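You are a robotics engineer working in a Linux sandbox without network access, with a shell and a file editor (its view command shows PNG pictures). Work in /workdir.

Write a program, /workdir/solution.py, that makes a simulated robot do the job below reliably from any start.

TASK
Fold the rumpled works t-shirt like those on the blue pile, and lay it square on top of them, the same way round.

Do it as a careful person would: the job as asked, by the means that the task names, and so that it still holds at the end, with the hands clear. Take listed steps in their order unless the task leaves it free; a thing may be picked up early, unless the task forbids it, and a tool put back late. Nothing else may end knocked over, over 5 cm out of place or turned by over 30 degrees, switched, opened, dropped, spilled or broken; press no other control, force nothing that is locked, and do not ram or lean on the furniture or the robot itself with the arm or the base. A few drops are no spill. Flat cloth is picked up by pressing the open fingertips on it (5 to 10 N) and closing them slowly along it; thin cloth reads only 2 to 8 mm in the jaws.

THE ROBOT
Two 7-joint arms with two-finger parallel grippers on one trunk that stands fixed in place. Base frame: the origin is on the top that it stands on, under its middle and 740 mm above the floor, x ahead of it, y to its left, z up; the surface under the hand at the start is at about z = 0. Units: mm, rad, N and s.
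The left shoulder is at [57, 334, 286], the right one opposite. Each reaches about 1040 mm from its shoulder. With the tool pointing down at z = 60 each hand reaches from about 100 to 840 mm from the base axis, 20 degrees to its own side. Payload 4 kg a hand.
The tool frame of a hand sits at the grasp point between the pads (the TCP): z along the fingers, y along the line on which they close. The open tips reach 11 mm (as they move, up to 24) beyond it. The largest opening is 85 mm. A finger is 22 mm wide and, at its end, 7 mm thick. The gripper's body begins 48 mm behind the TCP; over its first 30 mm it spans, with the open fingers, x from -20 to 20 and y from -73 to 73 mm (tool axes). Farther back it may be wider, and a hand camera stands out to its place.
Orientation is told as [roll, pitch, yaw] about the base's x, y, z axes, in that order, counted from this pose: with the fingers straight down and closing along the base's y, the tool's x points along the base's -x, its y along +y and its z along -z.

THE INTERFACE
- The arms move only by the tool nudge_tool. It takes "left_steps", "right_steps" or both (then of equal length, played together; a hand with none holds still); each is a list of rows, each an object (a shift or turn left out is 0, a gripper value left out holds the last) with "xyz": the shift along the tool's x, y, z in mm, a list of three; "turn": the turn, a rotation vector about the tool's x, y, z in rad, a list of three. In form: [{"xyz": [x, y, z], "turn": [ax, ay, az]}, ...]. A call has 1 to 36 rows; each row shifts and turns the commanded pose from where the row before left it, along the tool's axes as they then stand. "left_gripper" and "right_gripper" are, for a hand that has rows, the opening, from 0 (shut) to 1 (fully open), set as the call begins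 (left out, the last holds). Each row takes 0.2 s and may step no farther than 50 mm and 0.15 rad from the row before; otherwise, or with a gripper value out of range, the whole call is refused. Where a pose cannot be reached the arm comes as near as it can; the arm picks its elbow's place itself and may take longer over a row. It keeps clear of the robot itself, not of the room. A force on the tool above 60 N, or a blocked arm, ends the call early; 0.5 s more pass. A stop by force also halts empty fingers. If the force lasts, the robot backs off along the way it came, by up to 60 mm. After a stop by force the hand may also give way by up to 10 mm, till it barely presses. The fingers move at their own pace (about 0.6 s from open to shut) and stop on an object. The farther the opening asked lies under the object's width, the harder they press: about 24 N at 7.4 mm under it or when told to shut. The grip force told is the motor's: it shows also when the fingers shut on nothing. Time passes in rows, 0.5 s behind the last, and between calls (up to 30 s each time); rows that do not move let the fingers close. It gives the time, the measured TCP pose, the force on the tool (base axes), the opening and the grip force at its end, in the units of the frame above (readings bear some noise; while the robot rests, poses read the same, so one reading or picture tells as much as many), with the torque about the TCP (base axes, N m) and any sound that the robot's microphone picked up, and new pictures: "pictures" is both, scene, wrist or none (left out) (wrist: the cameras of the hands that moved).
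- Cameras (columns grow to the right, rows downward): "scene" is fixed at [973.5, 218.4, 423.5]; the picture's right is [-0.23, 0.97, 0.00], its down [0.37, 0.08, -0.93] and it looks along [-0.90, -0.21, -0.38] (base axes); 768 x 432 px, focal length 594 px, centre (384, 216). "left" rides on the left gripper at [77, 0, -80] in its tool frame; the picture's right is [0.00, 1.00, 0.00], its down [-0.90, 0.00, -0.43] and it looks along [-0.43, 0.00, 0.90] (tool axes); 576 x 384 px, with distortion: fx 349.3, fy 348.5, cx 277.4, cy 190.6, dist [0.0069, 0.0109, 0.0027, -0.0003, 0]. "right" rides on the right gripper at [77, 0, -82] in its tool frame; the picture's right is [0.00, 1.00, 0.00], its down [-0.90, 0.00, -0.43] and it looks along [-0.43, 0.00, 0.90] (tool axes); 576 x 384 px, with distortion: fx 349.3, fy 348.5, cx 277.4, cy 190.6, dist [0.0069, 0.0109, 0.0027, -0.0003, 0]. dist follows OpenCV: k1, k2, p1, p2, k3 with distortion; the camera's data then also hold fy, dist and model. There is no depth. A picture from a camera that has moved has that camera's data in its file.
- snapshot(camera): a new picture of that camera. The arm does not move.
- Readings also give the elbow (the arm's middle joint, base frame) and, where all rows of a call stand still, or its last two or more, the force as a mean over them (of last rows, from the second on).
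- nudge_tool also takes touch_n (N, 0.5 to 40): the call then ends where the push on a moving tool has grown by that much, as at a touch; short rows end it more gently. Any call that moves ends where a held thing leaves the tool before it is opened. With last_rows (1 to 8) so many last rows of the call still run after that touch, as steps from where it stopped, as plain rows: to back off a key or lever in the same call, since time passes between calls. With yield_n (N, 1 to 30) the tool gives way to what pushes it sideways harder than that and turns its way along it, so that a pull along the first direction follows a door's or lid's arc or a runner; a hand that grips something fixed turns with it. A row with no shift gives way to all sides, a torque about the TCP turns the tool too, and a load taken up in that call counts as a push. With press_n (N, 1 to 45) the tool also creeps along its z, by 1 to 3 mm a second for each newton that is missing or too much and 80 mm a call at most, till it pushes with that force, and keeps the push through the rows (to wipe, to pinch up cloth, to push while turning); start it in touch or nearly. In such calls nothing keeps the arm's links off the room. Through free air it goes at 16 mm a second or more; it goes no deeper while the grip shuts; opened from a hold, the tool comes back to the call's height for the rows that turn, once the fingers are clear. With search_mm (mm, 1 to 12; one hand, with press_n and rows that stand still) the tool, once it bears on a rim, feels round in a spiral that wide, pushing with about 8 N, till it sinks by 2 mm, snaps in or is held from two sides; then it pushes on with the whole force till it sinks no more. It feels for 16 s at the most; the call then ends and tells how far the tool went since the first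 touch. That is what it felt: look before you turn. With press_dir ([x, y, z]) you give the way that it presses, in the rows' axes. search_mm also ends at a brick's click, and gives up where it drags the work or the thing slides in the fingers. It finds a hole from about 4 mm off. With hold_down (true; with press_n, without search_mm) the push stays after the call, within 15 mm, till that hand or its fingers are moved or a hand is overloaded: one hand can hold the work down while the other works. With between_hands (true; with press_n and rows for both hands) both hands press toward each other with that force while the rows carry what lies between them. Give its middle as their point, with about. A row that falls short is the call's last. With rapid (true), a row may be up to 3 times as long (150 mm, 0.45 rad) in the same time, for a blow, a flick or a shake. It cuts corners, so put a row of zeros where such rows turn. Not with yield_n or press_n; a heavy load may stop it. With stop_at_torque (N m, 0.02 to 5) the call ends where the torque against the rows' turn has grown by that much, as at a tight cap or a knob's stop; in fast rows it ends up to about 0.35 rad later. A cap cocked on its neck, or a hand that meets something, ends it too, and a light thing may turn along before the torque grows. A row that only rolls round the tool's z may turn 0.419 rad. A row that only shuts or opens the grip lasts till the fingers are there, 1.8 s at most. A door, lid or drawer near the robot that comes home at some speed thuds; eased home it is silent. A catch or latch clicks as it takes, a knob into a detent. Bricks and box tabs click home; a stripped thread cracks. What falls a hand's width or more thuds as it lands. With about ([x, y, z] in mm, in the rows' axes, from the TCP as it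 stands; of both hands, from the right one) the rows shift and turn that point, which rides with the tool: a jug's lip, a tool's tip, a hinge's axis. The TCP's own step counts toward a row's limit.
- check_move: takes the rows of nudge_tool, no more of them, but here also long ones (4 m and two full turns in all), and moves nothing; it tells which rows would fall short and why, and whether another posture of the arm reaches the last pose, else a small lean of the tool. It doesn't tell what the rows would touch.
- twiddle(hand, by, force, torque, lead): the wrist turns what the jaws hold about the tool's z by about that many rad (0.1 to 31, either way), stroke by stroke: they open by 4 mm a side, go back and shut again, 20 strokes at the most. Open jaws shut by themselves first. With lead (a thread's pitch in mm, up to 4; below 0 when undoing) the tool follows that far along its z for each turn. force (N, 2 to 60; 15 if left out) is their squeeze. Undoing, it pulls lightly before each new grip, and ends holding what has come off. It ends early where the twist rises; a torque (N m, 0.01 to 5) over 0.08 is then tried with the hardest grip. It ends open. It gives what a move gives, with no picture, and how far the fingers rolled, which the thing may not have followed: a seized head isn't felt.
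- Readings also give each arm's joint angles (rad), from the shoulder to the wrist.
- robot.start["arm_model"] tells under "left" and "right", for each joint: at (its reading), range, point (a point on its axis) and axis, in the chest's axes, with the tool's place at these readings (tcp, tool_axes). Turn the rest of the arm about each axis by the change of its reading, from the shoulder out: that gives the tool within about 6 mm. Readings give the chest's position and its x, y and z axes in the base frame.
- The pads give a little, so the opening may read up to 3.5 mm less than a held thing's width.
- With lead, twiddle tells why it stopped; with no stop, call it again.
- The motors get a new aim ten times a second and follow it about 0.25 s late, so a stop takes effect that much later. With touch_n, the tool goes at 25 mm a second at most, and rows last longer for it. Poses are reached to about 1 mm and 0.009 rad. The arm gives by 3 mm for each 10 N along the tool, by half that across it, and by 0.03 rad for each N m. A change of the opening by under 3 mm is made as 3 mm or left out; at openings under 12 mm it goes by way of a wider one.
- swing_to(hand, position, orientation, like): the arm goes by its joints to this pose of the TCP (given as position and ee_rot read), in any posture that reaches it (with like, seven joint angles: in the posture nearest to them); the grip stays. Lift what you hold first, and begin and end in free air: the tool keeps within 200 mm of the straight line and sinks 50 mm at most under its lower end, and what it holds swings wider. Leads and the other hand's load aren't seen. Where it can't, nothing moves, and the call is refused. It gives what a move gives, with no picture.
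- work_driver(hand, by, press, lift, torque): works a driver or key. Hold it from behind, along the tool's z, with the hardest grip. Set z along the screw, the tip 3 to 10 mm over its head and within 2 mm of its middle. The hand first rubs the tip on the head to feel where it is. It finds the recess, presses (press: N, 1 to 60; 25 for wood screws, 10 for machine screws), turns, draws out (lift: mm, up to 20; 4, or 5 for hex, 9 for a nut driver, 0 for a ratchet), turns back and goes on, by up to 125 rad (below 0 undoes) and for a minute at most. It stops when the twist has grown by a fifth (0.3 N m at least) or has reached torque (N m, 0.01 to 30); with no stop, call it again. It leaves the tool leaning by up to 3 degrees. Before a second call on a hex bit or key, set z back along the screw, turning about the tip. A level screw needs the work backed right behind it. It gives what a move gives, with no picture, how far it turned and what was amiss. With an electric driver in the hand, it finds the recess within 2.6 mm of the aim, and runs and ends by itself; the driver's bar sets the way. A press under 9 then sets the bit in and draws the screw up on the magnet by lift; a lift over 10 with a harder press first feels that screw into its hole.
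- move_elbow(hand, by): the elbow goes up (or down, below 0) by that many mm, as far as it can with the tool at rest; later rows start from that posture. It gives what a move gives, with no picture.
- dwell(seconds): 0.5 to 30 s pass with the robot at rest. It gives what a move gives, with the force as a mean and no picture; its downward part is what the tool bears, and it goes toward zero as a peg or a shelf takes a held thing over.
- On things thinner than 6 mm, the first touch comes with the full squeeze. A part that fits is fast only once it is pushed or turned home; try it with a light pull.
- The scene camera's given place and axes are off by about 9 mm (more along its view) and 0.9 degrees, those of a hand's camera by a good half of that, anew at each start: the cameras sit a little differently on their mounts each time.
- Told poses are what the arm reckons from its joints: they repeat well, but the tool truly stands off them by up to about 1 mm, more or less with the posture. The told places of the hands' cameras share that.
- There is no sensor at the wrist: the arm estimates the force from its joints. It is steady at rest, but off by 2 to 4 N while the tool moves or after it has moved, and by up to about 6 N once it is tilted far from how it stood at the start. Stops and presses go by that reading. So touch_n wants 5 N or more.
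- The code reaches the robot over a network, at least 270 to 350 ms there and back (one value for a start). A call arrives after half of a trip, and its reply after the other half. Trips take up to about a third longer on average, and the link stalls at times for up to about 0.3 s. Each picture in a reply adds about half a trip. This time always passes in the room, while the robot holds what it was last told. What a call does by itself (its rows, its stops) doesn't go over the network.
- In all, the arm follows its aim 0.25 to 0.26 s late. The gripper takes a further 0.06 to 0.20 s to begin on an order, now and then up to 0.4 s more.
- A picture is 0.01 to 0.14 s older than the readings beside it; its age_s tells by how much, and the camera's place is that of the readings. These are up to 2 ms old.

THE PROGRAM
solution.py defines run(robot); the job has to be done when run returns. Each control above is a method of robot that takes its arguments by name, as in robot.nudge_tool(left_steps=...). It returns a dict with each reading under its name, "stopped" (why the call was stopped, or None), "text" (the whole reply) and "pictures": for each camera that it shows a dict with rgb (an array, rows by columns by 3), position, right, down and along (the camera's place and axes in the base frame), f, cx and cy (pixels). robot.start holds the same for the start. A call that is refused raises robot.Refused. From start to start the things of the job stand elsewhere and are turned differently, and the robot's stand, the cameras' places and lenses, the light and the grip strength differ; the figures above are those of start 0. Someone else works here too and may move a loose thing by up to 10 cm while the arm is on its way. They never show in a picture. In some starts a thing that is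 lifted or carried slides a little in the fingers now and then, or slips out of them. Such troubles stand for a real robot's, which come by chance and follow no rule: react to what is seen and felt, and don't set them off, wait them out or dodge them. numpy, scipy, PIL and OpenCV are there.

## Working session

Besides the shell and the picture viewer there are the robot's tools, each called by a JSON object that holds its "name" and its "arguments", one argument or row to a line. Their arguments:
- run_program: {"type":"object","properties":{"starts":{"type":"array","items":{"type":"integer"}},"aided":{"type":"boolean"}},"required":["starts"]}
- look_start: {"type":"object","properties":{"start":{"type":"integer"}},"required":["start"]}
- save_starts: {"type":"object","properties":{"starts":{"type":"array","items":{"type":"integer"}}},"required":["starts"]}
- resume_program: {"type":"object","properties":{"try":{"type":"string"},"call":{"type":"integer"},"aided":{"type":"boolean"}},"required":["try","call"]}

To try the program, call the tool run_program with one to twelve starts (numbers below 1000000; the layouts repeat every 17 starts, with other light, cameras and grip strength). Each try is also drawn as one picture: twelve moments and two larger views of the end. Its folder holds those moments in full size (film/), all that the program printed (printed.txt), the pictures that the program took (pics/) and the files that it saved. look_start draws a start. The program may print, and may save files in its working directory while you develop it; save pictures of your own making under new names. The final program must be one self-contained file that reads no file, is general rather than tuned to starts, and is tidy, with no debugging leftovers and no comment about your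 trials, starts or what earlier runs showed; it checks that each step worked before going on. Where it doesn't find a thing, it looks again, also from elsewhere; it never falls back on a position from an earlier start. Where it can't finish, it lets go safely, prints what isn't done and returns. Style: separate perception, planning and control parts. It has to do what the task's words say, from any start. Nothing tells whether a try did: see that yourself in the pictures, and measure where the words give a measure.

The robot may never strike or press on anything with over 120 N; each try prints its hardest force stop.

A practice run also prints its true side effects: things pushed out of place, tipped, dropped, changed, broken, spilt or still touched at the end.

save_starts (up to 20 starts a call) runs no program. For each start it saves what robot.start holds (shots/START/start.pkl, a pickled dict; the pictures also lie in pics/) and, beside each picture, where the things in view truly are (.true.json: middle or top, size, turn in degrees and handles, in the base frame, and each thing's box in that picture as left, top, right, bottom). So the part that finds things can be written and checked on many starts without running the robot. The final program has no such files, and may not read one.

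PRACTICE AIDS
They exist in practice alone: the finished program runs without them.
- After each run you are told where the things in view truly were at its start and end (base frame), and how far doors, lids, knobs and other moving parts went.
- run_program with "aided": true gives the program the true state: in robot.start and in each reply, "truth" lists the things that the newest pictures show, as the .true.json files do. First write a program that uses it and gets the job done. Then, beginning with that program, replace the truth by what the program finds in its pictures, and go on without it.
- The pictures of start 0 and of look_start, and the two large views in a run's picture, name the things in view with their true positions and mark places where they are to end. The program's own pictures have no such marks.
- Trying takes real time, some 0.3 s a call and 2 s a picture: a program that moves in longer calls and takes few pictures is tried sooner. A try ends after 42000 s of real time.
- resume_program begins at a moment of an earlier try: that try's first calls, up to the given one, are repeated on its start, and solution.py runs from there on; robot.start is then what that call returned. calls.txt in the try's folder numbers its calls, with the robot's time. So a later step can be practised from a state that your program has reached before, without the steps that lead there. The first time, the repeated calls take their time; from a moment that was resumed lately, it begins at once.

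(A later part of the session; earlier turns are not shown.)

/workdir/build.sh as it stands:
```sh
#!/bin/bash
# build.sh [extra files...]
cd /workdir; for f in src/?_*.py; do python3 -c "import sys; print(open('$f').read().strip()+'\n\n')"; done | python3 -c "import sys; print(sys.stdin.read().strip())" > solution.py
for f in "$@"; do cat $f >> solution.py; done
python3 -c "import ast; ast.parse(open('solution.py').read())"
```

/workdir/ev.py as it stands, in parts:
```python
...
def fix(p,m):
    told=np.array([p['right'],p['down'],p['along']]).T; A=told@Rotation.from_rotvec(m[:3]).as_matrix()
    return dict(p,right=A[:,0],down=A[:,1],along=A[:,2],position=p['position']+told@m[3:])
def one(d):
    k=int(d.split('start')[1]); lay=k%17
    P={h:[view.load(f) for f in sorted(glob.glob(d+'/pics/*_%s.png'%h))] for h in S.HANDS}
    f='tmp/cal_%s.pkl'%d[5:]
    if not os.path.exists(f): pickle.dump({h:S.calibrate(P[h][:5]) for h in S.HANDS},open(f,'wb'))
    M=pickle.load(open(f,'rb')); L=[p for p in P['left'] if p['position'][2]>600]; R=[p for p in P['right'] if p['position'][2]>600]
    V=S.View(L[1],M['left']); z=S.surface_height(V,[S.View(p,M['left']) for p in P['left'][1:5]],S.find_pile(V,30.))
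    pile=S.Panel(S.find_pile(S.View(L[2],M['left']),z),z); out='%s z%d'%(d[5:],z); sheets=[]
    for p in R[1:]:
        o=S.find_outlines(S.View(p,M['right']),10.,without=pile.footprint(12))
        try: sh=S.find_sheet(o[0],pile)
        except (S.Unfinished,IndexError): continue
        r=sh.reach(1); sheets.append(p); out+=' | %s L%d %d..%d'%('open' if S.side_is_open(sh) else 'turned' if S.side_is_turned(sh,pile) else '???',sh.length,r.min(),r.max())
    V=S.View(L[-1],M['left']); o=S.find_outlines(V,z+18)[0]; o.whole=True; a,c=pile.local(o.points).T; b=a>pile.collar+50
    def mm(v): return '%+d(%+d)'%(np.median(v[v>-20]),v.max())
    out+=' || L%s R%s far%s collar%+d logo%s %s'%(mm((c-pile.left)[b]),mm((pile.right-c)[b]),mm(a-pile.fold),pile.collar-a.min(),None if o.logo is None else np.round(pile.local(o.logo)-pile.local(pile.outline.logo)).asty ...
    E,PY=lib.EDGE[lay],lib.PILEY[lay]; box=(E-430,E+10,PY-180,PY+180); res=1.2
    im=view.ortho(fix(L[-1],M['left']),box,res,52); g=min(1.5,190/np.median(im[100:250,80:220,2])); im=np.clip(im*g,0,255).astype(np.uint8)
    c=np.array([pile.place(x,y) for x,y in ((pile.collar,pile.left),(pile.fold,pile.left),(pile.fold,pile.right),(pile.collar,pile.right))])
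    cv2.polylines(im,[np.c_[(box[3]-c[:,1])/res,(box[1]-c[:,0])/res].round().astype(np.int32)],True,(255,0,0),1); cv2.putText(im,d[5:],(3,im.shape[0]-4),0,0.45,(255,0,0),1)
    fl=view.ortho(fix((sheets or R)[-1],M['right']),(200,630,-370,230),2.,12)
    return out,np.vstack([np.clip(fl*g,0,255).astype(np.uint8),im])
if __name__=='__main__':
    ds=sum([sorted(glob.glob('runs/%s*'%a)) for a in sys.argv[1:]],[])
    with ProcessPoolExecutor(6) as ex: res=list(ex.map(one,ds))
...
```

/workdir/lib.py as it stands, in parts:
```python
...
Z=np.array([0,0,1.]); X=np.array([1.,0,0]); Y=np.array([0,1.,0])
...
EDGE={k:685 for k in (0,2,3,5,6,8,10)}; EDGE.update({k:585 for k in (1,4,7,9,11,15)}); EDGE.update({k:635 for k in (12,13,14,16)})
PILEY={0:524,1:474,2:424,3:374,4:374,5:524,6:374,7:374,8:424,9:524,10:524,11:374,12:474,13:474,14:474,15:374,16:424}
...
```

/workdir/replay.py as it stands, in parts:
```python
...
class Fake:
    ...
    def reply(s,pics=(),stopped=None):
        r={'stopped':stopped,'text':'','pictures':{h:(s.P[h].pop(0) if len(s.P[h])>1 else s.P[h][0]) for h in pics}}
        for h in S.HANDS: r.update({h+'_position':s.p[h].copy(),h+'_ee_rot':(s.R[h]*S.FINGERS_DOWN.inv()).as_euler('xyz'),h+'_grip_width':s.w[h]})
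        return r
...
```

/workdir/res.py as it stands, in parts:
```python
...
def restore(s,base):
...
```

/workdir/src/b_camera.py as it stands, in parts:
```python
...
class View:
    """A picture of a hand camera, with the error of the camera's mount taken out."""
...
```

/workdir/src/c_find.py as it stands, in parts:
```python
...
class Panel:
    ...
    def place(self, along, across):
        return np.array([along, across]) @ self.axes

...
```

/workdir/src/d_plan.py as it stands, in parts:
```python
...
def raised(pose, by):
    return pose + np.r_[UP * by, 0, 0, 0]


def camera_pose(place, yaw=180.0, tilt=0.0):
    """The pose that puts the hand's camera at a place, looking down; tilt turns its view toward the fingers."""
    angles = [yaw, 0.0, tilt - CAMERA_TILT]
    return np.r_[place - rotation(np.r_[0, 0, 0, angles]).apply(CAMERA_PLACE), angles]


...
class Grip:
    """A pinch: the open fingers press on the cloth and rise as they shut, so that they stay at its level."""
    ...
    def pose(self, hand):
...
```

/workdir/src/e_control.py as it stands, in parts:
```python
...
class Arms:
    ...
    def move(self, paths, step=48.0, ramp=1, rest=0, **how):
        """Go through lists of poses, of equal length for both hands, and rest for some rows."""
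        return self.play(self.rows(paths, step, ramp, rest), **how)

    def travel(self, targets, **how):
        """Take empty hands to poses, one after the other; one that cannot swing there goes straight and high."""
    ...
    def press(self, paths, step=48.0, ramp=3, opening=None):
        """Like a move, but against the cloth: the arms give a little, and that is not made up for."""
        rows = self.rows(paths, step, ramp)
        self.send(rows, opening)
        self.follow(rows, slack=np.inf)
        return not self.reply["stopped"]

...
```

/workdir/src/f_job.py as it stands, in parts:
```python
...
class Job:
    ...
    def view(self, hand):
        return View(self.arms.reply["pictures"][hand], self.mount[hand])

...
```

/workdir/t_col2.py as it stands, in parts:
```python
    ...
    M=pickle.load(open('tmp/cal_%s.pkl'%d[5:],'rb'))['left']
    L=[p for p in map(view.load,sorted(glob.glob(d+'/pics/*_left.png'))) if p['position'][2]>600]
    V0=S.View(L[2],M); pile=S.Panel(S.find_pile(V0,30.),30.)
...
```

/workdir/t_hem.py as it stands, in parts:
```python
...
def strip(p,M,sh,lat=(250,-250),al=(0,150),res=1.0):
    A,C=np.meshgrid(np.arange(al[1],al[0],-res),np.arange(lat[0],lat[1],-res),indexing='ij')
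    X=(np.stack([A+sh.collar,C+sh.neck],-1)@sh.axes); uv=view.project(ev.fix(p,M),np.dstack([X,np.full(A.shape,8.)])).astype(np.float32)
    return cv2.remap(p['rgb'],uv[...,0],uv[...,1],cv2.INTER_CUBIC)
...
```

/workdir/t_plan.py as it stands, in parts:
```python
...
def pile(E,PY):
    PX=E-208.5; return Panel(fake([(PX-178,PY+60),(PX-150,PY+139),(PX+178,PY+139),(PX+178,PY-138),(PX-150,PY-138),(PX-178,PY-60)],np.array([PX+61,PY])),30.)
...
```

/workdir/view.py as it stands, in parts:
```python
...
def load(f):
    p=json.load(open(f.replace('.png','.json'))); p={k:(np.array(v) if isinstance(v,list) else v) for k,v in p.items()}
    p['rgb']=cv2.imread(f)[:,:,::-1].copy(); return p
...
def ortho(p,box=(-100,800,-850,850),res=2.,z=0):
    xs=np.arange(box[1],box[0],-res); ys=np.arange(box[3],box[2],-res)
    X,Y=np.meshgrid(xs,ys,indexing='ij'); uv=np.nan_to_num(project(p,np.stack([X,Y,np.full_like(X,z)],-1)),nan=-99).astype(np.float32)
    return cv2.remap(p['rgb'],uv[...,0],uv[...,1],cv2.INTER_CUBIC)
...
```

{"name": "run_program", "arguments": {
  "starts": [204,205,206,207,208,209,210,211,212,213,216,217]
}}

```text
start 204: the program ran to its end; ended at 199 s after 64 calls; force stops 0; side effects: none; picture: runs/040_start204/film.png
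truly, at the start (base frame, mm): works t-shirt middle [460.0, 43.0, 12.0], its own corners (two of the hem, then the upper outer ends) [[426.0, 261.0, 2.0], [362.0, -232.0, 2.0], [508.0, 23.0, 34.0], [608.0, 26.0, 28.0]], the middle of its top edge [281.0, 155.0, 2.0], 37% lying open; folded works t-shirt middle [477.0, 524.0, 29.0], turned 91.0 degrees; folded works t-shirt middle [459.0, 519.0, 9.0], turned 89.0 degrees
truly, at the end (base frame, mm): works t-shirt middle [493.0, 524.0, 53.0], its own corners (two of the hem, then the upper outer ends) [[356.0, 529.0, 43.0], [360.0, 584.0, 41.0], [474.0, 470.0, 40.0], [427.0, 530.0, 55.0]], the middle of its top edge [305.0, 530.0, 41.0], 28% lying open
Not done: the shirt is not neatly folded on the pile; the shirt lies on the pile, but cloth sticks out of its far edge.

start 205: the program ran to its end; ended at 200 s after 63 calls; force stops 0; side effects: none; picture: runs/040_start205/film.png
truly, at the start (base frame, mm): works t-shirt middle [313.0, 13.0, 12.0], its own corners (two of the hem, then the upper outer ends) [[217.0, 211.0, 2.0], [298.0, -279.0, 2.0], [364.0, 7.0, 34.0], [459.0, 39.0, 28.0]], the middle of its top edge [109.0, 68.0, 2.0], 37% lying open; folded works t-shirt middle [377.0, 474.0, 29.0], turned 91.0 degrees; folded works t-shirt middle [359.0, 469.0, 9.0], turned 89.0 degrees
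truly, at the end (base frame, mm): works t-shirt middle [389.0, 470.0, 52.0], its own corners (two of the hem, then the upper outer ends) [[260.0, 468.0, 42.0], [228.0, 546.0, 41.0], [327.0, 442.0, 40.0], [390.0, 479.0, 44.0]], the middle of its top edge [197.0, 461.0, 41.0], 29% lying open
Done: the shirt lies folded on the pile.

start 206: the program ran to its end; ended at 190 s after 60 calls; force stops 0; side effects: none; picture: runs/040_start206/film.png
truly, at the start (base frame, mm): works t-shirt middle [434.0, -26.0, 12.0], its own corners (two of the hem, then the upper outer ends) [[326.0, 166.0, 2.0], [437.0, -319.0, 2.0], [486.0, -29.0, 34.0], [579.0, 8.0, 28.0]], the middle of its top edge [227.0, 16.0, 2.0], 37% lying open; folded works t-shirt middle [476.0, 424.0, 29.0], turned 91.0 degrees; folded works t-shirt middle [459.0, 419.0, 9.0], turned 89.0 degrees
truly, at the end (base frame, mm): works t-shirt middle [489.0, 427.0, 51.0], its own corners (two of the hem, then the upper outer ends) [[361.0, 432.0, 41.0], [345.0, 494.0, 41.0], [442.0, 402.0, 40.0], [435.0, 445.0, 50.0]], the middle of its top edge [300.0, 410.0, 41.0], 29% lying open
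Done: the shirt lies folded on the pile.

start 207: the program ran to its end; ended at 197 s after 66 calls; force stops 0; side effects: none; picture: runs/040_start207/film.png
truly, at the start (base frame, mm): works t-shirt middle [476.0, -84.0, 12.0], its own corners (two of the hem, then the upper outer ends) [[431.0, 132.0, 2.0], [390.0, -364.0, 2.0], [524.0, -102.0, 34.0], [624.0, -95.0, 28.0]], the middle of its top edge [292.0, 20.0, 2.0], 37% lying open; folded works t-shirt middle [477.0, 374.0, 29.0], turned 91.0 degrees; folded works t-shirt middle [459.0, 369.0, 9.0], turned 89.0 degrees
truly, at the end (base frame, mm): works t-shirt middle [494.0, 372.0, 53.0], its own corners (two of the hem, then the upper outer ends) [[363.0, 371.0, 41.0], [363.0, 416.0, 41.0], [448.0, 333.0, 40.0], [456.0, 384.0, 54.0]], the middle of its top edge [304.0, 373.0, 41.0], 28% lying open
Done: the shirt lies folded on the pile.

start 208: the program ran to its end; ended at 209 s after 66 calls; force stops 0; side effects: none; picture: runs/040_start208/film.png
truly, at the start (base frame, mm): works t-shirt middle [325.0, -102.0, 12.0], its own corners (two of the hem, then the upper outer ends) [[245.0, 103.0, 2.0], [288.0, -393.0, 2.0], [376.0, -112.0, 34.0], [473.0, -88.0, 28.0]], the middle of its top edge [126.0, -32.0, 2.0], 37% lying open; folded works t-shirt middle [377.0, 374.0, 29.0], turned 91.0 degrees; folded works t-shirt middle [359.0, 369.0, 9.0], turned 89.0 degrees
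truly, at the end (base frame, mm): works t-shirt middle [384.0, 371.0, 51.0], its own corners (two of the hem, then the upper outer ends) [[251.0, 354.0, 40.0], [224.0, 435.0, 42.0], [331.0, 339.0, 40.0], [352.0, 406.0, 53.0]], the middle of its top edge [198.0, 358.0, 41.0], 29% lying open
Done: the shirt lies folded on the pile.

start 209: the program ran to its end; ended at 221 s after 70 calls; force stops 0; side effects: none; picture: runs/040_start209/film.png
truly, at the start (base frame, mm): works t-shirt middle [457.0, 116.0, 12.0], its own corners (two of the hem, then the upper outer ends) [[390.0, 326.0, 2.0], [401.0, -171.0, 2.0], [507.0, 103.0, 34.0], [606.0, 121.0, 28.0]], the middle of its top edge [263.0, 200.0, 2.0], 37% lying open; folded works t-shirt middle [477.0, 524.0, 29.0], turned 91.0 degrees; folded works t-shirt middle [459.0, 519.0, 9.0], turned 89.0 degrees
truly, at the end (base frame, mm): works t-shirt middle [487.0, 519.0, 52.0], its own corners (two of the hem, then the upper outer ends) [[366.0, 546.0, 41.0], [329.0, 581.0, 40.0], [455.0, 477.0, 40.0], [416.0, 561.0, 44.0]], the middle of its top edge [300.0, 512.0, 41.0], 28% lying open
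Done: the shirt lies folded on the pile.

start 210: the program ran to its end; ended at 191 s after 60 calls; force stops 0; side effects: none; picture: runs/040_start210/film.png
truly, at the start (base frame, mm): works t-shirt middle [427.0, -88.0, 12.0], its own corners (two of the hem, then the upper outer ends) [[368.0, 124.0, 2.0], [360.0, -373.0, 2.0], [477.0, -103.0, 34.0], [576.0, -89.0, 28.0]], the middle of its top edge [237.0, 3.0, 2.0], 37% lying open; folded works t-shirt middle [477.0, 374.0, 29.0], turned 91.0 degrees; folded works t-shirt middle [459.0, 369.0, 9.0], turned 89.0 degrees
truly, at the end (base frame, mm): works t-shirt middle [489.0, 366.0, 52.0], its own corners (two of the hem, then the upper outer ends) [[370.0, 356.0, 41.0], [345.0, 407.0, 49.0], [422.0, 340.0, 41.0], [486.0, 366.0, 49.0]], the middle of its top edge [291.0, 367.0, 41.0], 29% lying open
Done: the shirt lies folded on the pile.

start 211: the program ran to its end; ended at 200 s after 63 calls; force stops 0; side effects: none; picture: runs/040_start211/film.png
truly, at the start (base frame, mm): works t-shirt middle [316.0, -66.0, 12.0], its own corners (two of the hem, then the upper outer ends) [[233.0, 138.0, 2.0], [282.0, -357.0, 2.0], [366.0, -75.0, 34.0], [463.0, -50.0, 28.0]], the middle of its top edge [116.0, 2.0, 2.0], 37% lying open; folded works t-shirt middle [377.0, 374.0, 29.0], turned 91.0 degrees; folded works t-shirt middle [359.0, 369.0, 9.0], turned 89.0 degrees
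truly, at the end (base frame, mm): works t-shirt middle [388.0, 371.0, 52.0], its own corners (two of the hem, then the upper outer ends) [[254.0, 382.0, 41.0], [240.0, 429.0, 41.0], [357.0, 328.0, 40.0], [334.0, 395.0, 47.0]], the middle of its top edge [201.0, 372.0, 41.0], 29% lying open
Done: the shirt lies folded on the pile.

start 212: the program ran to its end; ended at 202 s after 70 calls; force stops 0; side effects: none; picture: runs/040_start212/film.png
truly, at the start (base frame, mm): works t-shirt middle [492.0, -51.0, 12.0], its own corners (two of the hem, then the upper outer ends) [[408.0, 153.0, 2.0], [459.0, -342.0, 2.0], [542.0, -60.0, 34.0], [639.0, -34.0, 28.0]], the middle of its top edge [292.0, 17.0, 2.0], 36% lying open; folded works t-shirt middle [476.0, 424.0, 29.0], turned 91.0 degrees; folded works t-shirt middle [459.0, 419.0, 9.0], turned 89.0 degrees
truly, at the end (base frame, mm): works t-shirt middle [496.0, 426.0, 52.0], its own corners (two of the hem, then the upper outer ends) [[364.0, 447.0, 41.0], [348.0, 481.0, 41.0], [472.0, 388.0, 40.0], [450.0, 451.0, 50.0]], the middle of its top edge [305.0, 424.0, 41.0], 28% lying open
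Done: the shirt lies folded on the pile.

start 213: the program ran to its end; ended at 203 s after 60 calls; force stops 0; side effects: none; picture: runs/040_start213/film.png
truly, at the start (base frame, mm): works t-shirt middle [366.0, 43.0, 12.0], its own corners (two of the hem, then the upper outer ends) [[263.0, 238.0, 2.0], [362.0, -250.0, 2.0], [418.0, 39.0, 34.0], [512.0, 74.0, 28.0]], the middle of its top edge [161.0, 91.0, 2.0], 37% lying open; folded works t-shirt middle [376.0, 524.0, 29.0], turned 91.0 degrees; folded works t-shirt middle [359.0, 519.0, 9.0], turned 89.0 degrees
truly, at the end (base frame, mm): works t-shirt middle [398.0, 526.0, 52.0], its own corners (two of the hem, then the upper outer ends) [[258.0, 501.0, 41.0], [255.0, 571.0, 41.0], [368.0, 488.0, 40.0], [354.0, 561.0, 44.0]], the middle of its top edge [208.0, 523.0, 41.0], 29% lying open
Done: the shirt lies folded on the pile.

start 216: the program ran to its end; ended at 195 s after 60 calls; force stops 0; side effects: none; picture: runs/040_start216/film.png
truly, at the start (base frame, mm): works t-shirt middle [347.0, 38.0, 12.0], its own corners (two of the hem, then the upper outer ends) [[217.0, 216.0, 2.0], [384.0, -253.0, 2.0], [398.0, 41.0, 34.0], [486.0, 89.0, 28.0]], the middle of its top edge [137.0, 56.0, 2.0], 37% lying open; folded works t-shirt middle [426.0, 474.0, 29.0], turned 91.0 degrees; folded works t-shirt middle [409.0, 469.0, 9.0], turned 89.0 degrees
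truly, at the end (base frame, mm): works t-shirt middle [445.0, 473.0, 52.0], its own corners (two of the hem, then the upper outer ends) [[322.0, 468.0, 41.0], [301.0, 530.0, 41.0], [403.0, 449.0, 40.0], [377.0, 496.0, 50.0]], the middle of its top edge [251.0, 471.0, 41.0], 28% lying open
Done: the shirt lies folded on the pile.

start 217: the program ran to its end; ended at 193 s after 60 calls; force stops 0; side effects: none; picture: runs/040_start217/film.png
truly, at the start (base frame, mm): works t-shirt middle [370.0, 29.0, 12.0], its own corners (two of the hem, then the upper outer ends) [[242.0, 209.0, 2.0], [405.0, -261.0, 2.0], [421.0, 32.0, 34.0], [510.0, 79.0, 28.0]], the middle of its top edge [160.0, 49.0, 2.0], 37% lying open; folded works t-shirt middle [426.0, 474.0, 29.0], turned 91.0 degrees; folded works t-shirt middle [409.0, 469.0, 9.0], turned 89.0 degrees
truly, at the end (base frame, mm): works t-shirt middle [445.0, 467.0, 52.0], its own corners (two of the hem, then the upper outer ends) [[315.0, 470.0, 41.0], [301.0, 514.0, 41.0], [387.0, 442.0, 40.0], [451.0, 481.0, 44.0]], the middle of its top edge [248.0, 459.0, 41.0], 28% lying open
Done: the shirt lies folded on the pile.
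```

```bash
cd /workdir && python3 ev.py 040
```

```text
040_start204 z30 | open L356 238..246 | turned L360 112..118 || L+2(+5) R-4(-1) far-2(+13) collar+5 logo[  1 -10] ['cloth sticks out of its far edge']
040_start205 z30 | open L363 232..241 | turned L367 112..122 || L+3(+5) R-5(+2) far-6(+3) collar+17 logo[-10  -4] []
040_start206 z30 | open L365 237..249 | turned L370 112..118 || L+7(+9) R-4(+3) far+0(+7) collar+10 logo[-8 -9] []
040_start207 z30 | open L367 233..250 | turned L371 113..120 || L+1(+4) R-6(+4) far+2(+7) collar+3 logo[-2  5] []
040_start208 z30 | open L362 236..282 | turned L369 121..131 || L+1(+2) R+3(+8) far-6(+0) collar+16 logo[-9 -5] []
040_start209 z33 | open L364 243..257 | turned L364 119..125 | turned L364 109..120 || L-1(+1) R+1(+8) far-3(+3) collar+6 logo[ -5 -13] []
040_start210 z27 | open L375 224..236 | turned L377 110..130 || L-2(+4) R+6(+11) far-6(+5) collar+15 logo[-18  -3] []
040_start211 z30 | open L365 232..248 | turned L367 109..121 || L+1(+3) R-2(+3) far-5(+5) collar+10 logo[-1 -6] []
040_start212 z30 | open L359 239..252 | turned L365 108..116 || L+3(+7) R-5(+0) far+1(+12) collar+9 logo[ 0 -9] []
040_start213 z30 | open L362 241..247 | turned L367 111..121 || L+4(+7) R-1(+8) far+1(+16) collar+5 logo[  1 -10] []
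040_start216 z27 | open L365 237..244 | turned L370 111..116 || L+0(+2) R-4(+2) far+4(+11) collar+5 logo[-5 -7] []
040_start217 z30 | open L370 218..239 | turned L373 110..136 || L+0(+3) R-2(+2) far+0(+7) collar+14 logo[-11  -3] []
```

View /workdir/tmp/m.png

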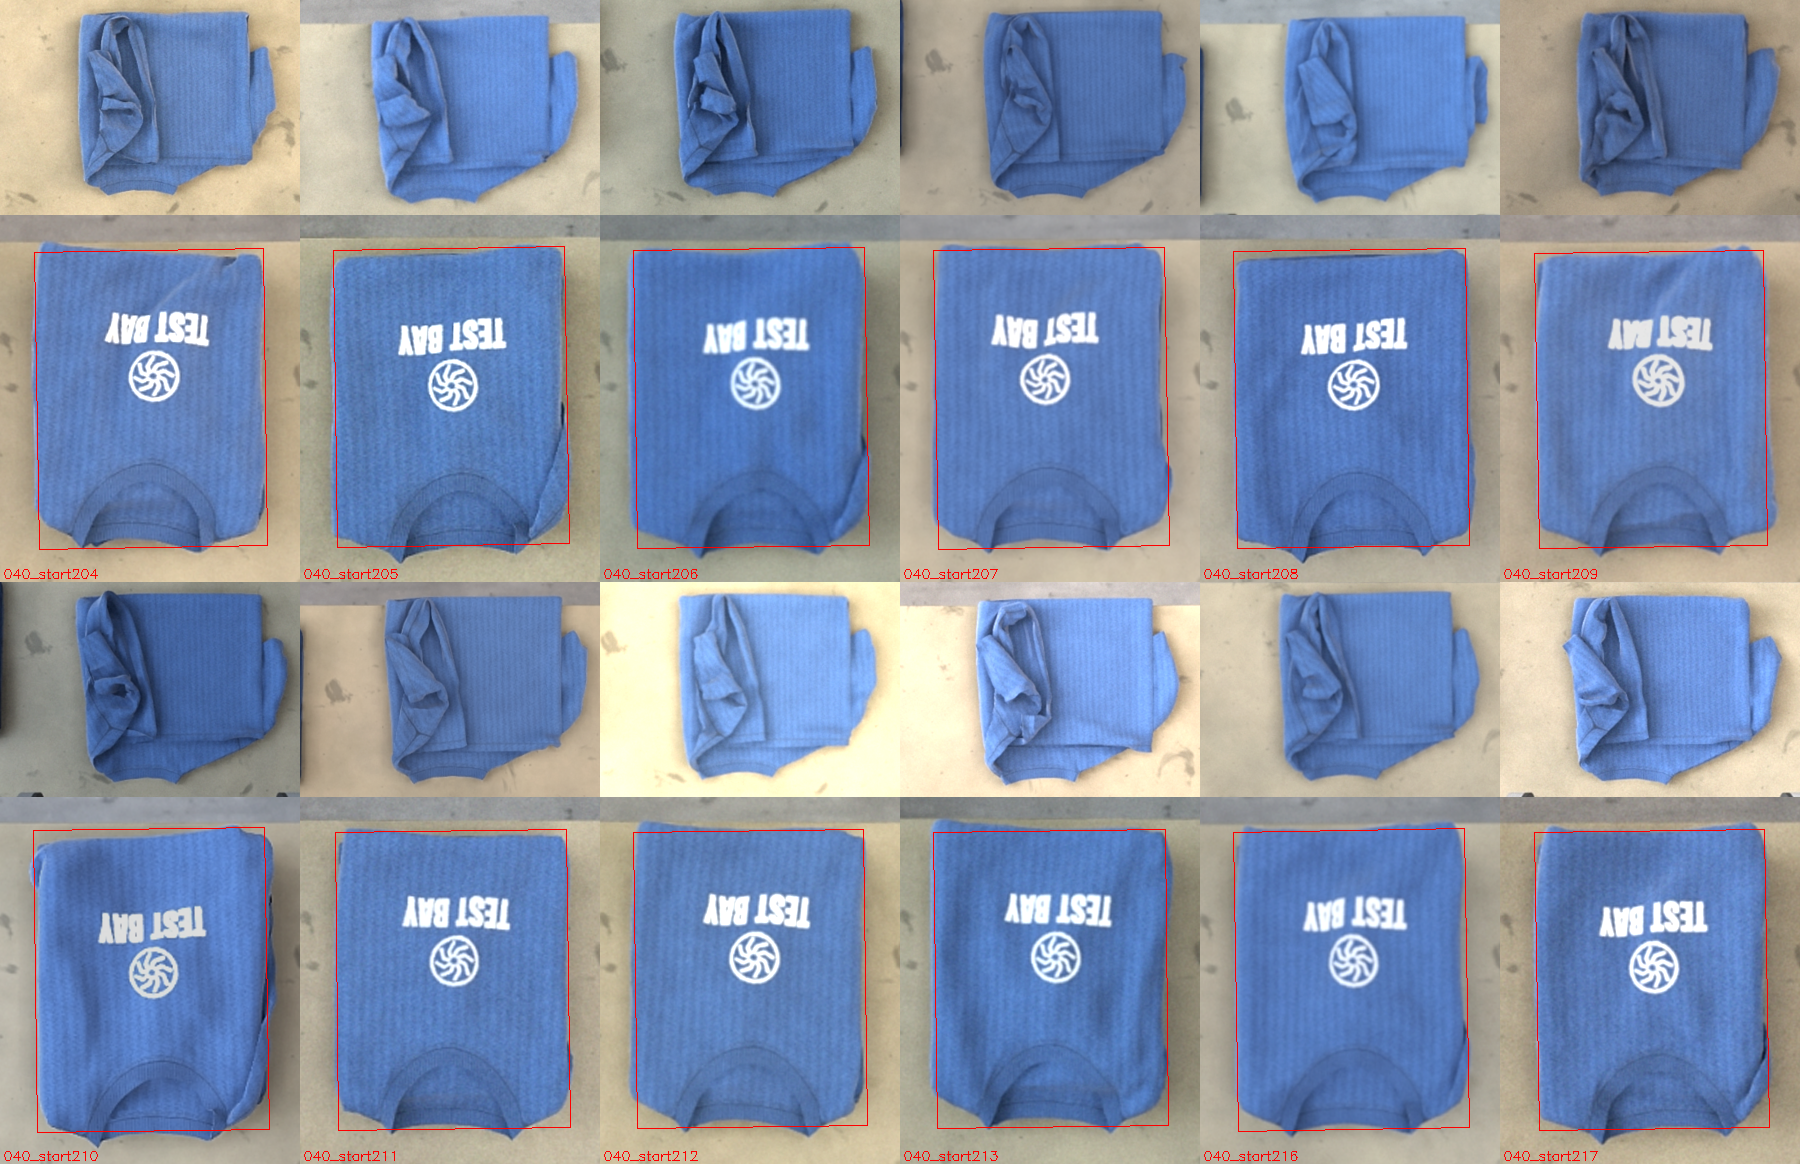

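```bash
cd /workdir && cat > close.py <<'E'
# close.py DIR... : large overhead of the end state + the film's two end views
import sys,glob,pickle,cv2,numpy as np,view,lib
from ev import S,fix
cols=[]
for d in sum([sorted(glob.glob('runs/%s*'%a)) for a in sys.argv[1:]],[]):
    lay=int(d.split('start')[1])%17; M=pickle.load(open('tmp/cal_%s.pkl'%d[5:],'rb'))['left']
    L=[p for p in map(view.load,sorted(glob.glob(d+'/pics/*_left.png'))) if p['position'][2]>600]
    E,PY=lib.EDGE[lay],lib.PILEY[lay]; box=(E-420,E+0,PY-168,PY+168)
    im=view.ortho(fix(L[-1],M),box,0.75,52)[:560,:448].astype(float); im=np.clip(im*200/np.median(im[150:400,100:350,2]),0,255).astype(np.uint8)
    cv2.putText(im,d[5:],(3,im.shape[0]-6),0,0.6,(255,0,0),1)
    f=cv2.imread(sorted(glob.glob(d+'/film/*.png'))[-1])[:,:,::-1]
    cols.append(np.vstack([im,cv2.resize(f[200:,320:],(448,280),interpolation=cv2.INTER_CUBIC)]))
cv2.imwrite('tmp/m.png',np.hstack(cols)[:,:,::-1])
E
python3 close.py 040_start204 040_start210 040_start213 040_start205; cat runs/040_start209/calls.txt | tail -26
```

```text
45 144.3 s swing_to
46 145.9 s nudge_tool
47 150.9 s swing_to
48 155.6 s swing_to
49 156.8 s nudge_tool
50 159.2 s nudge_tool
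51 160.6 s nudge_tool
52 162.2 s nudge_tool
53 166.2 s nudge_tool
54 170.9 s swing_to
55 174.8 s swing_to
56 176.7 s nudge_tool
57 181.4 s swing_to
58 186.0 s swing_to
59 187.2 s nudge_tool
60 189.4 s nudge_tool
61 191.4 s nudge_tool
62 192.9 s nudge_tool
63 195.7 s nudge_tool
64 199.9 s nudge_tool
65 202.5 s nudge_tool
66 205.2 s nudge_tool
67 208.3 s nudge_tool
68 214.8 s swing_to
69 219.2 s swing_to
70 221.0 s nudge_tool
```

View /workdir/tmp/m.png

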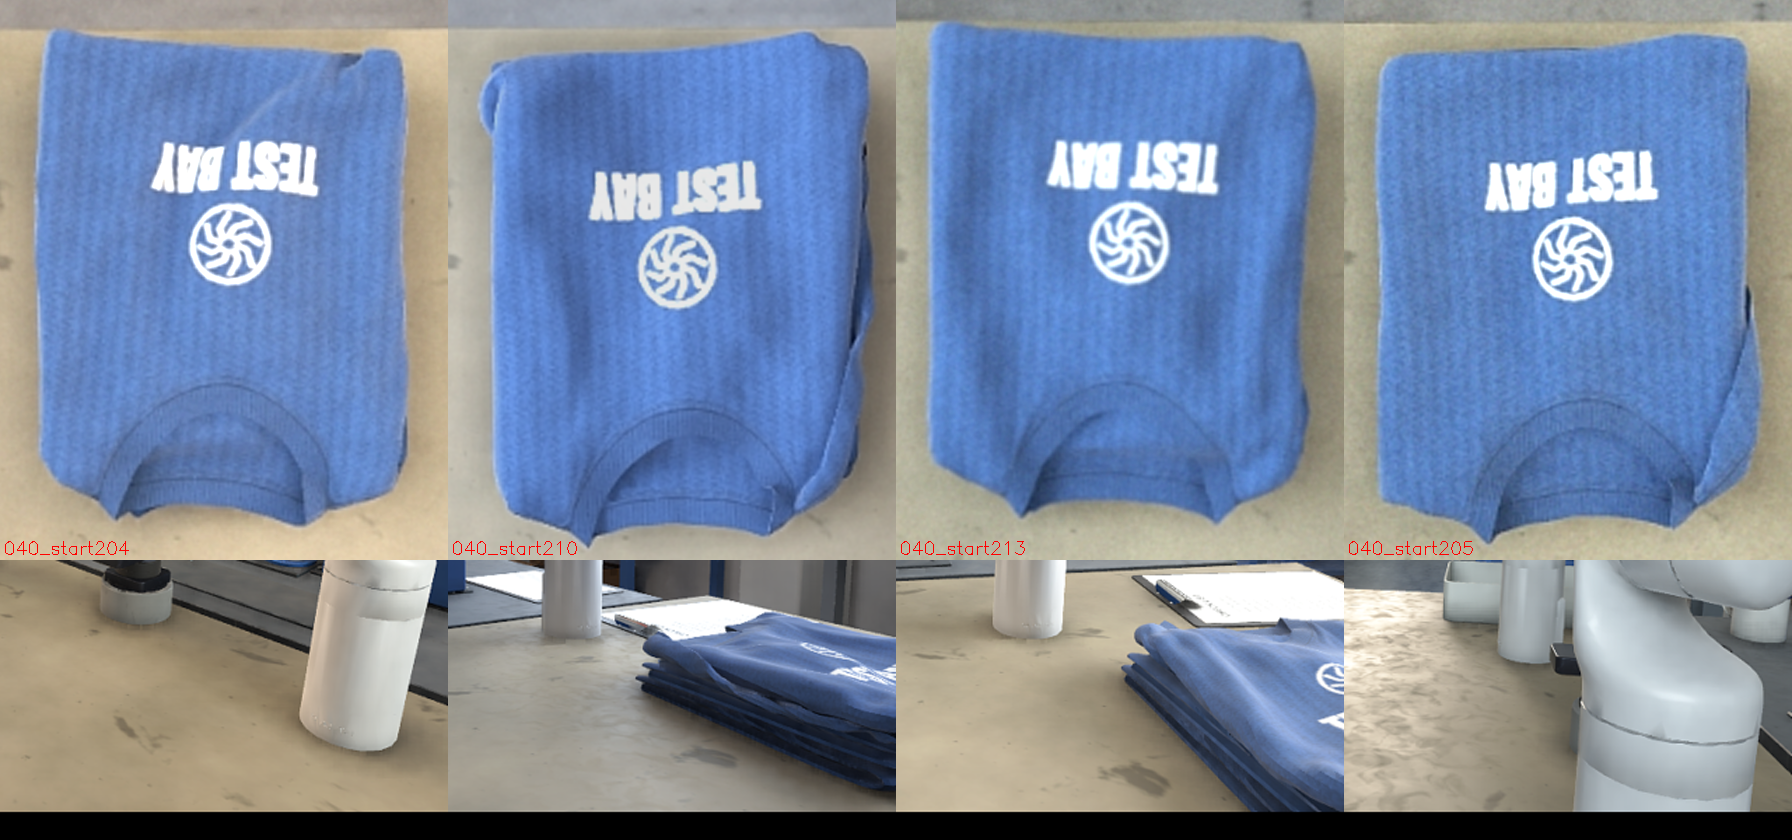

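```bash
cd /workdir && cp solution.py solution_040.py && rm -rf src_040 && cp -r src src_040 && cat res.py | head -50; cat runs/040_start211/calls.txt | tail -8; cat view.py | head -40
```

```text
# resume harness: rebuild the job's state from an earlier try's pictures
import glob, view as _v
def _pose_of(arms,hand):
    p,R=arms.measured(hand); a=(R*FINGERS_DOWN.inv()).as_euler('ZXY',degrees=True)*[1,1,-1]; a[0]%=360
    q=np.r_[0,0,0,a]; q[:3]=p+TIP*pointing(q); return q
def restore(s,base):
    d='/workdir/runs/%s_start%d'%(base,START); f='/workdir/tmp/state_%s_%d.pkl'%(base,START)
    if not os.path.exists(f):
        P={h:[_v.load(g) for g in sorted(glob.glob(d+'/pics/*_%s.png'%h))[:7]] for h in HANDS}
        m={h:calibrate(P[h][:5]) for h in HANDS}; V=View(P['left'][5],m['left']); o=find_pile(V,30.)
        z=surface_height(V,[View(p,m['left']) for p in P['left'][1:5]],o); pickle.dump((m,z,P['left'][6]),open(f,'wb'))
    s.mount,z,pic=pickle.load(open(f,'rb')); s.pile=Panel(find_pile(View(pic,s.mount['left']),z),z)
    for h in HANDS: s.arms.pose[h]=_pose_of(s.arms,h); s.arms.commanded[h]=s.arms.measured(h)
    u=_truth(s.arms.reply); s.shirt_middle=np.array(u['centre'][:2]) if u else np.array([420,-60.])
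56 174.1 s nudge_tool
57 177.8 s nudge_tool
58 180.6 s nudge_tool
59 184.2 s nudge_tool
60 186.5 s nudge_tool
61 192.9 s swing_to
62 197.1 s swing_to
63 199.7 s nudge_tool
import numpy as np, cv2, json, sys, glob, os
def load(f):
    p=json.load(open(f.replace('.png','.json'))); p={k:(np.array(v) if isinstance(v,list) else v) for k,v in p.items()}
    p['rgb']=cv2.imread(f)[:,:,::-1].copy(); return p
def project(p,X):
    d=np.asarray(X,float)-p['position']; z=d@p['along']; z=np.where(z>1,z,np.nan); x=d@p['right']/z; y=d@p['down']/z
    if 'dist' in p:
        k1,k2,p1,p2,k3=p['dist']; r=x*x+y*y; g=1+r*(k1+r*(k2+r*k3))
        x,y=x*g+2*p1*x*y+p2*(r+2*x*x), y*g+p1*(r+2*y*y)+2*p2*x*y
    return np.stack([p['cx']+p['f']*x,p['cy']+p.get('fy',p['f'])*y],-1)
def ortho(p,box=(-100,800,-850,850),res=2.,z=0):
    xs=np.arange(box[1],box[0],-res); ys=np.arange(box[3],box[2],-res)
    X,Y=np.meshgrid(xs,ys,indexing='ij'); uv=np.nan_to_num(project(p,np.stack([X,Y,np.full_like(X,z)],-1)),nan=-99).astype(np.float32)
    return cv2.remap(p['rgb'],uv[...,0],uv[...,1],cv2.INTER_CUBIC)
def grid(im,box,res,st=100):
    im=im.copy(); o=im.copy()
    for x in range(int(np.ceil(box[0]/st))*st,int(box[1]),st):
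        r=int(round((box[1]-x)/res)); cv2.line(o,(0,r),(im.shape[1],r),(255,255,0),1); cv2.putText(im,str(x),(2,r-2),0,0.4,(255,0,0),1)
    for y in range(int(np.ceil(box[2]/st))*st,int(box[3]),st):
        c=int(round((box[3]-y)/res)); cv2.line(o,(c,0),(c,im.shape[0]),(255,255,0),1); cv2.putText(im,str(y),(c+2,12),0,0.4,(255,0,0),1)
    return cv2.addWeighted(im,0.75,o,0.25,0)
if __name__=='__main__':
    # view.py x0,x1,y0,y1 res z cols files
    box=[float(v) for v in sys.argv[1].split(',')]; res=float(sys.argv[2]); z=float(sys.argv[3]); cols=int(sys.argv[4])
    ims=[]
    for f in sys.argv[5:]:
        im=grid(ortho(load(f),box,res,z),box,res); cv2.putText(im,'/'.join(f.split('/')[-3::2]),(40,im.shape[0]-6),0,0.45,(255,0,0),1); ims.append(im)
    while len(ims)%cols: ims.append(ims[0]*0)
    cv2.imwrite('/workdir/tmp/m.png',np.vstack([np.hstack(ims[i:i+cols]) for i in range(0,len(ims),cols)])[:,:,::-1])
```

```bash
cd /workdir && cat > x5.py <<'E'

def _stereo(s,tag):
    m=s.pile.outline.middle
    for k,d in enumerate(((-30,0),(-30,110),(-30,-110),(60,0))):
        c=np.array([max(m[0]+d[0],330),m[1]+d[1],450.])
        s.arms.travel({'left':camera_pose(c)},opening={'left':85},pictures=True) if k==0 else s.arms.move({'left':[camera_pose(c)]},rest=1,pictures=True)
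        pickle.dump(View(s.arms.reply['pictures']['left'],s.mount['left']).__dict__,open('st_%s_%d.pkl'%(tag,k),'wb'))
def _side(s):
    m=s.pile.outline.middle
    s.arms.travel({'right':camera_pose(np.array([m[0],m[1]-480,230.]),90,60)},opening={'right':85},pictures=True)
def _do(s):
    restore(s,'040'); P=s.pile; mid=(P.left+P.right)/2
    _side(s); _stereo(s,'a')
    for lat in (-78,78):
        for al in (105,165,225,285):
            g=Grip(P.place(P.collar+al,mid+lat),180+P.heading,50,51.)
            s.arms.move({'left':[raised(g.pose('left'),55)]},opening={'left':50})
            s.arms.press({'left':[g.pose('left')]})
            s.arms.move({'left':[raised(g.pose('left'),55)]},ramp=2)
    _stereo(s,'b'); _side(s)
Job.do=_do
E
./build.sh dev.py res.py x5.py && echo ok
```

```text
ok
```

{"name": "resume_program", "arguments": {
  "try": "040_start211",
  "call": 63,
  "aided": true
}}

```text
start 211: the program ran to its end; ended at 200 s after 0 calls; force stops 0; side effects: none; picture: runs/041_start211/film.png
truly, at the start (base frame, mm): works t-shirt middle [316.0, -66.0, 12.0], its own corners (two of the hem, then the upper outer ends) [[233.0, 138.0, 2.0], [282.0, -357.0, 2.0], [366.0, -75.0, 34.0], [463.0, -50.0, 28.0]], the middle of its top edge [116.0, 2.0, 2.0], 37% lying open; folded works t-shirt middle [377.0, 374.0, 29.0], turned 91.0 degrees; folded works t-shirt middle [359.0, 369.0, 9.0], turned 89.0 degrees
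truly, at the end (base frame, mm): works t-shirt middle [388.0, 371.0, 52.0], its own corners (two of the hem, then the upper outer ends) [[254.0, 382.0, 41.0], [240.0, 429.0, 41.0], [357.0, 328.0, 40.0], [334.0, 395.0, 47.0]], the middle of its top edge [201.0, 372.0, 41.0], 29% lying open
NameError: name 'VARIANTS' is not defined
NameError: name 'VARIANTS' is not defined
```

```bash
cd /workdir && sed -i '1i VARIANTS={}' x5.py && ./build.sh dev.py res.py x5.py
```

```text
(no output)
```

{"name": "resume_program", "arguments": {
  "try": "040_start211",
  "call": 63,
  "aided": true
}}

```text
start 211: the program ran to its end; ended at 275 s after 38 calls; force stops 0; side effects: none; picture: runs/042_start211/film.png
truly, at the start (base frame, mm): works t-shirt middle [316.0, -66.0, 12.0], its own corners (two of the hem, then the upper outer ends) [[233.0, 138.0, 2.0], [282.0, -357.0, 2.0], [366.0, -75.0, 34.0], [463.0, -50.0, 28.0]], the middle of its top edge [116.0, 2.0, 2.0], 37% lying open; folded works t-shirt middle [377.0, 374.0, 29.0], turned 91.0 degrees; folded works t-shirt middle [359.0, 369.0, 9.0], turned 89.0 degrees
truly, at the end (base frame, mm): works t-shirt middle [388.0, 371.0, 50.0], its own corners (two of the hem, then the upper outer ends) [[254.0, 382.0, 41.0], [240.0, 429.0, 41.0], [358.0, 329.0, 40.0], [334.0, 395.0, 47.0]], the middle of its top edge [201.0, 372.0, 41.0], 29% lying open; folded works t-shirt middle [377.0, 374.0, 29.0], turned 91.0 degrees; folded works t-shirt middle [359.0, 369.0, 9.0], turned 89.0 degrees
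Done: the shirt lies folded on the pile.
```

```bash
cd /workdir; cut -c1-170 runs/042_start211/log.txt | grep -v 'move.play\[[3-9]' | grep 'press\|cloth' | sed 's/cloth.*neck/neck/' ; cat > hmap.py <<'E'
# hmap.py DIR tags... : plane-sweep height maps + side views
import sys,glob,pickle,cv2,numpy as np,view
from scipy.ndimage import gaussian_filter,median_filter
d=sys.argv[1]; cols=[]
def pic(f):
    v=pickle.load(open(f,'rb')); A=v['axes']; return dict(v['picture'],right=A[:,0],down=A[:,1],along=A[:,2],position=v['origin'])
import lib
lay=int(d.split('start')[1].strip('/'))%17; E,PY=lib.EDGE[lay],lib.PILEY[lay]; box=(E-420,E,PY-165,PY+165)
R=[view.load(f) for f in sorted(glob.glob(d+'/pics/*_right.png'))]; R=[p for p in R if abs(p['position'][2]-230)<15]
for k,tag in enumerate(sys.argv[2:]):
    P=[pic(f) for f in sorted(glob.glob(d+'/st_%s_*.pkl'%tag))]; Z=np.arange(30,96,2.); C=[]
    for z in Z:
        G=[]
        for p in P:
            im=view.ortho(p,box,1.,z).astype(np.float32); g=np.log(im.mean(2)+10); g=gaussian_filter(g,0.9)-gaussian_filter(g,4); g/=np.sqrt(gaussian_filter(g*g,6))+1e-3; G.append(g*((im[...,2]>60)))
        G=np.array(G); C.append(gaussian_filter(G.sum(0)**2-(G**2).sum(0),7))
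    C=gaussian_filter(np.array(C),(1,0,0)); H=median_filter(Z[C.argmax(0)],15)
    inner=H[45:350,40:290]; print(tag,'pcts 5,25,50,75,95,99',np.percentile(inner,[5,25,50,75,95,99]),'sd %.1f'%inner.std())
    c=cv2.applyColorMap(np.clip((H-36)*5,0,255).astype(np.uint8),cv2.COLORMAP_TURBO)[:,:,::-1]
    top=np.hstack([c,view.ortho(P[0],box,1.,58)])
    s=cv2.resize(R[min(k,len(R)-1)]['rgb'][::-1,::-1][90:270,110:470],(660,330),interpolation=cv2.INTER_CUBIC)
    cols.append(np.vstack([top,s]))
cv2.imwrite('tmp/m.png',np.hstack(cols)[:,:,::-1])
E
python3 hmap.py runs/042_start211 a b
```

```text
      neck [201.0, 372.0, 41.0] top 76.0 c [388.0, 371.0, 52.0] size None
      neck [201.0, 372.0, 41.0] top 76.0 c [388.0, 371.0, 52.0] size None
      neck [201.0, 372.0, 41.0] top 76.0 c [388.0, 371.0, 52.0] size None
      neck [201.0, 372.0, 41.0] top 76.0 c [388.0, 371.0, 52.0] size None
      neck [201.0, 372.0, 41.0] top 76.0 c [388.0, 371.0, 52.0] size None
      neck [201.0, 372.0, 41.0] top 73.0 c [388.0, 371.0, 50.0] size None
      neck [201.0, 372.0, 41.0] top 73.0 c [388.0, 371.0, 50.0] size None
      neck [201.0, 372.0, 41.0] top 73.0 c [388.0, 371.0, 50.0] size None
      neck [201.0, 372.0, 41.0] top 73.0 c [388.0, 371.0, 50.0] size None
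      neck [201.0, 372.0, 41.0] top 73.0 c [388.0, 371.0, 50.0] size None
a pcts 5,25,50,75,95,99 [56. 58. 62. 66. 72. 74.] sd 5.3
b pcts 5,25,50,75,95,99 [54. 56. 60. 64. 68. 72.] sd 4.5
```

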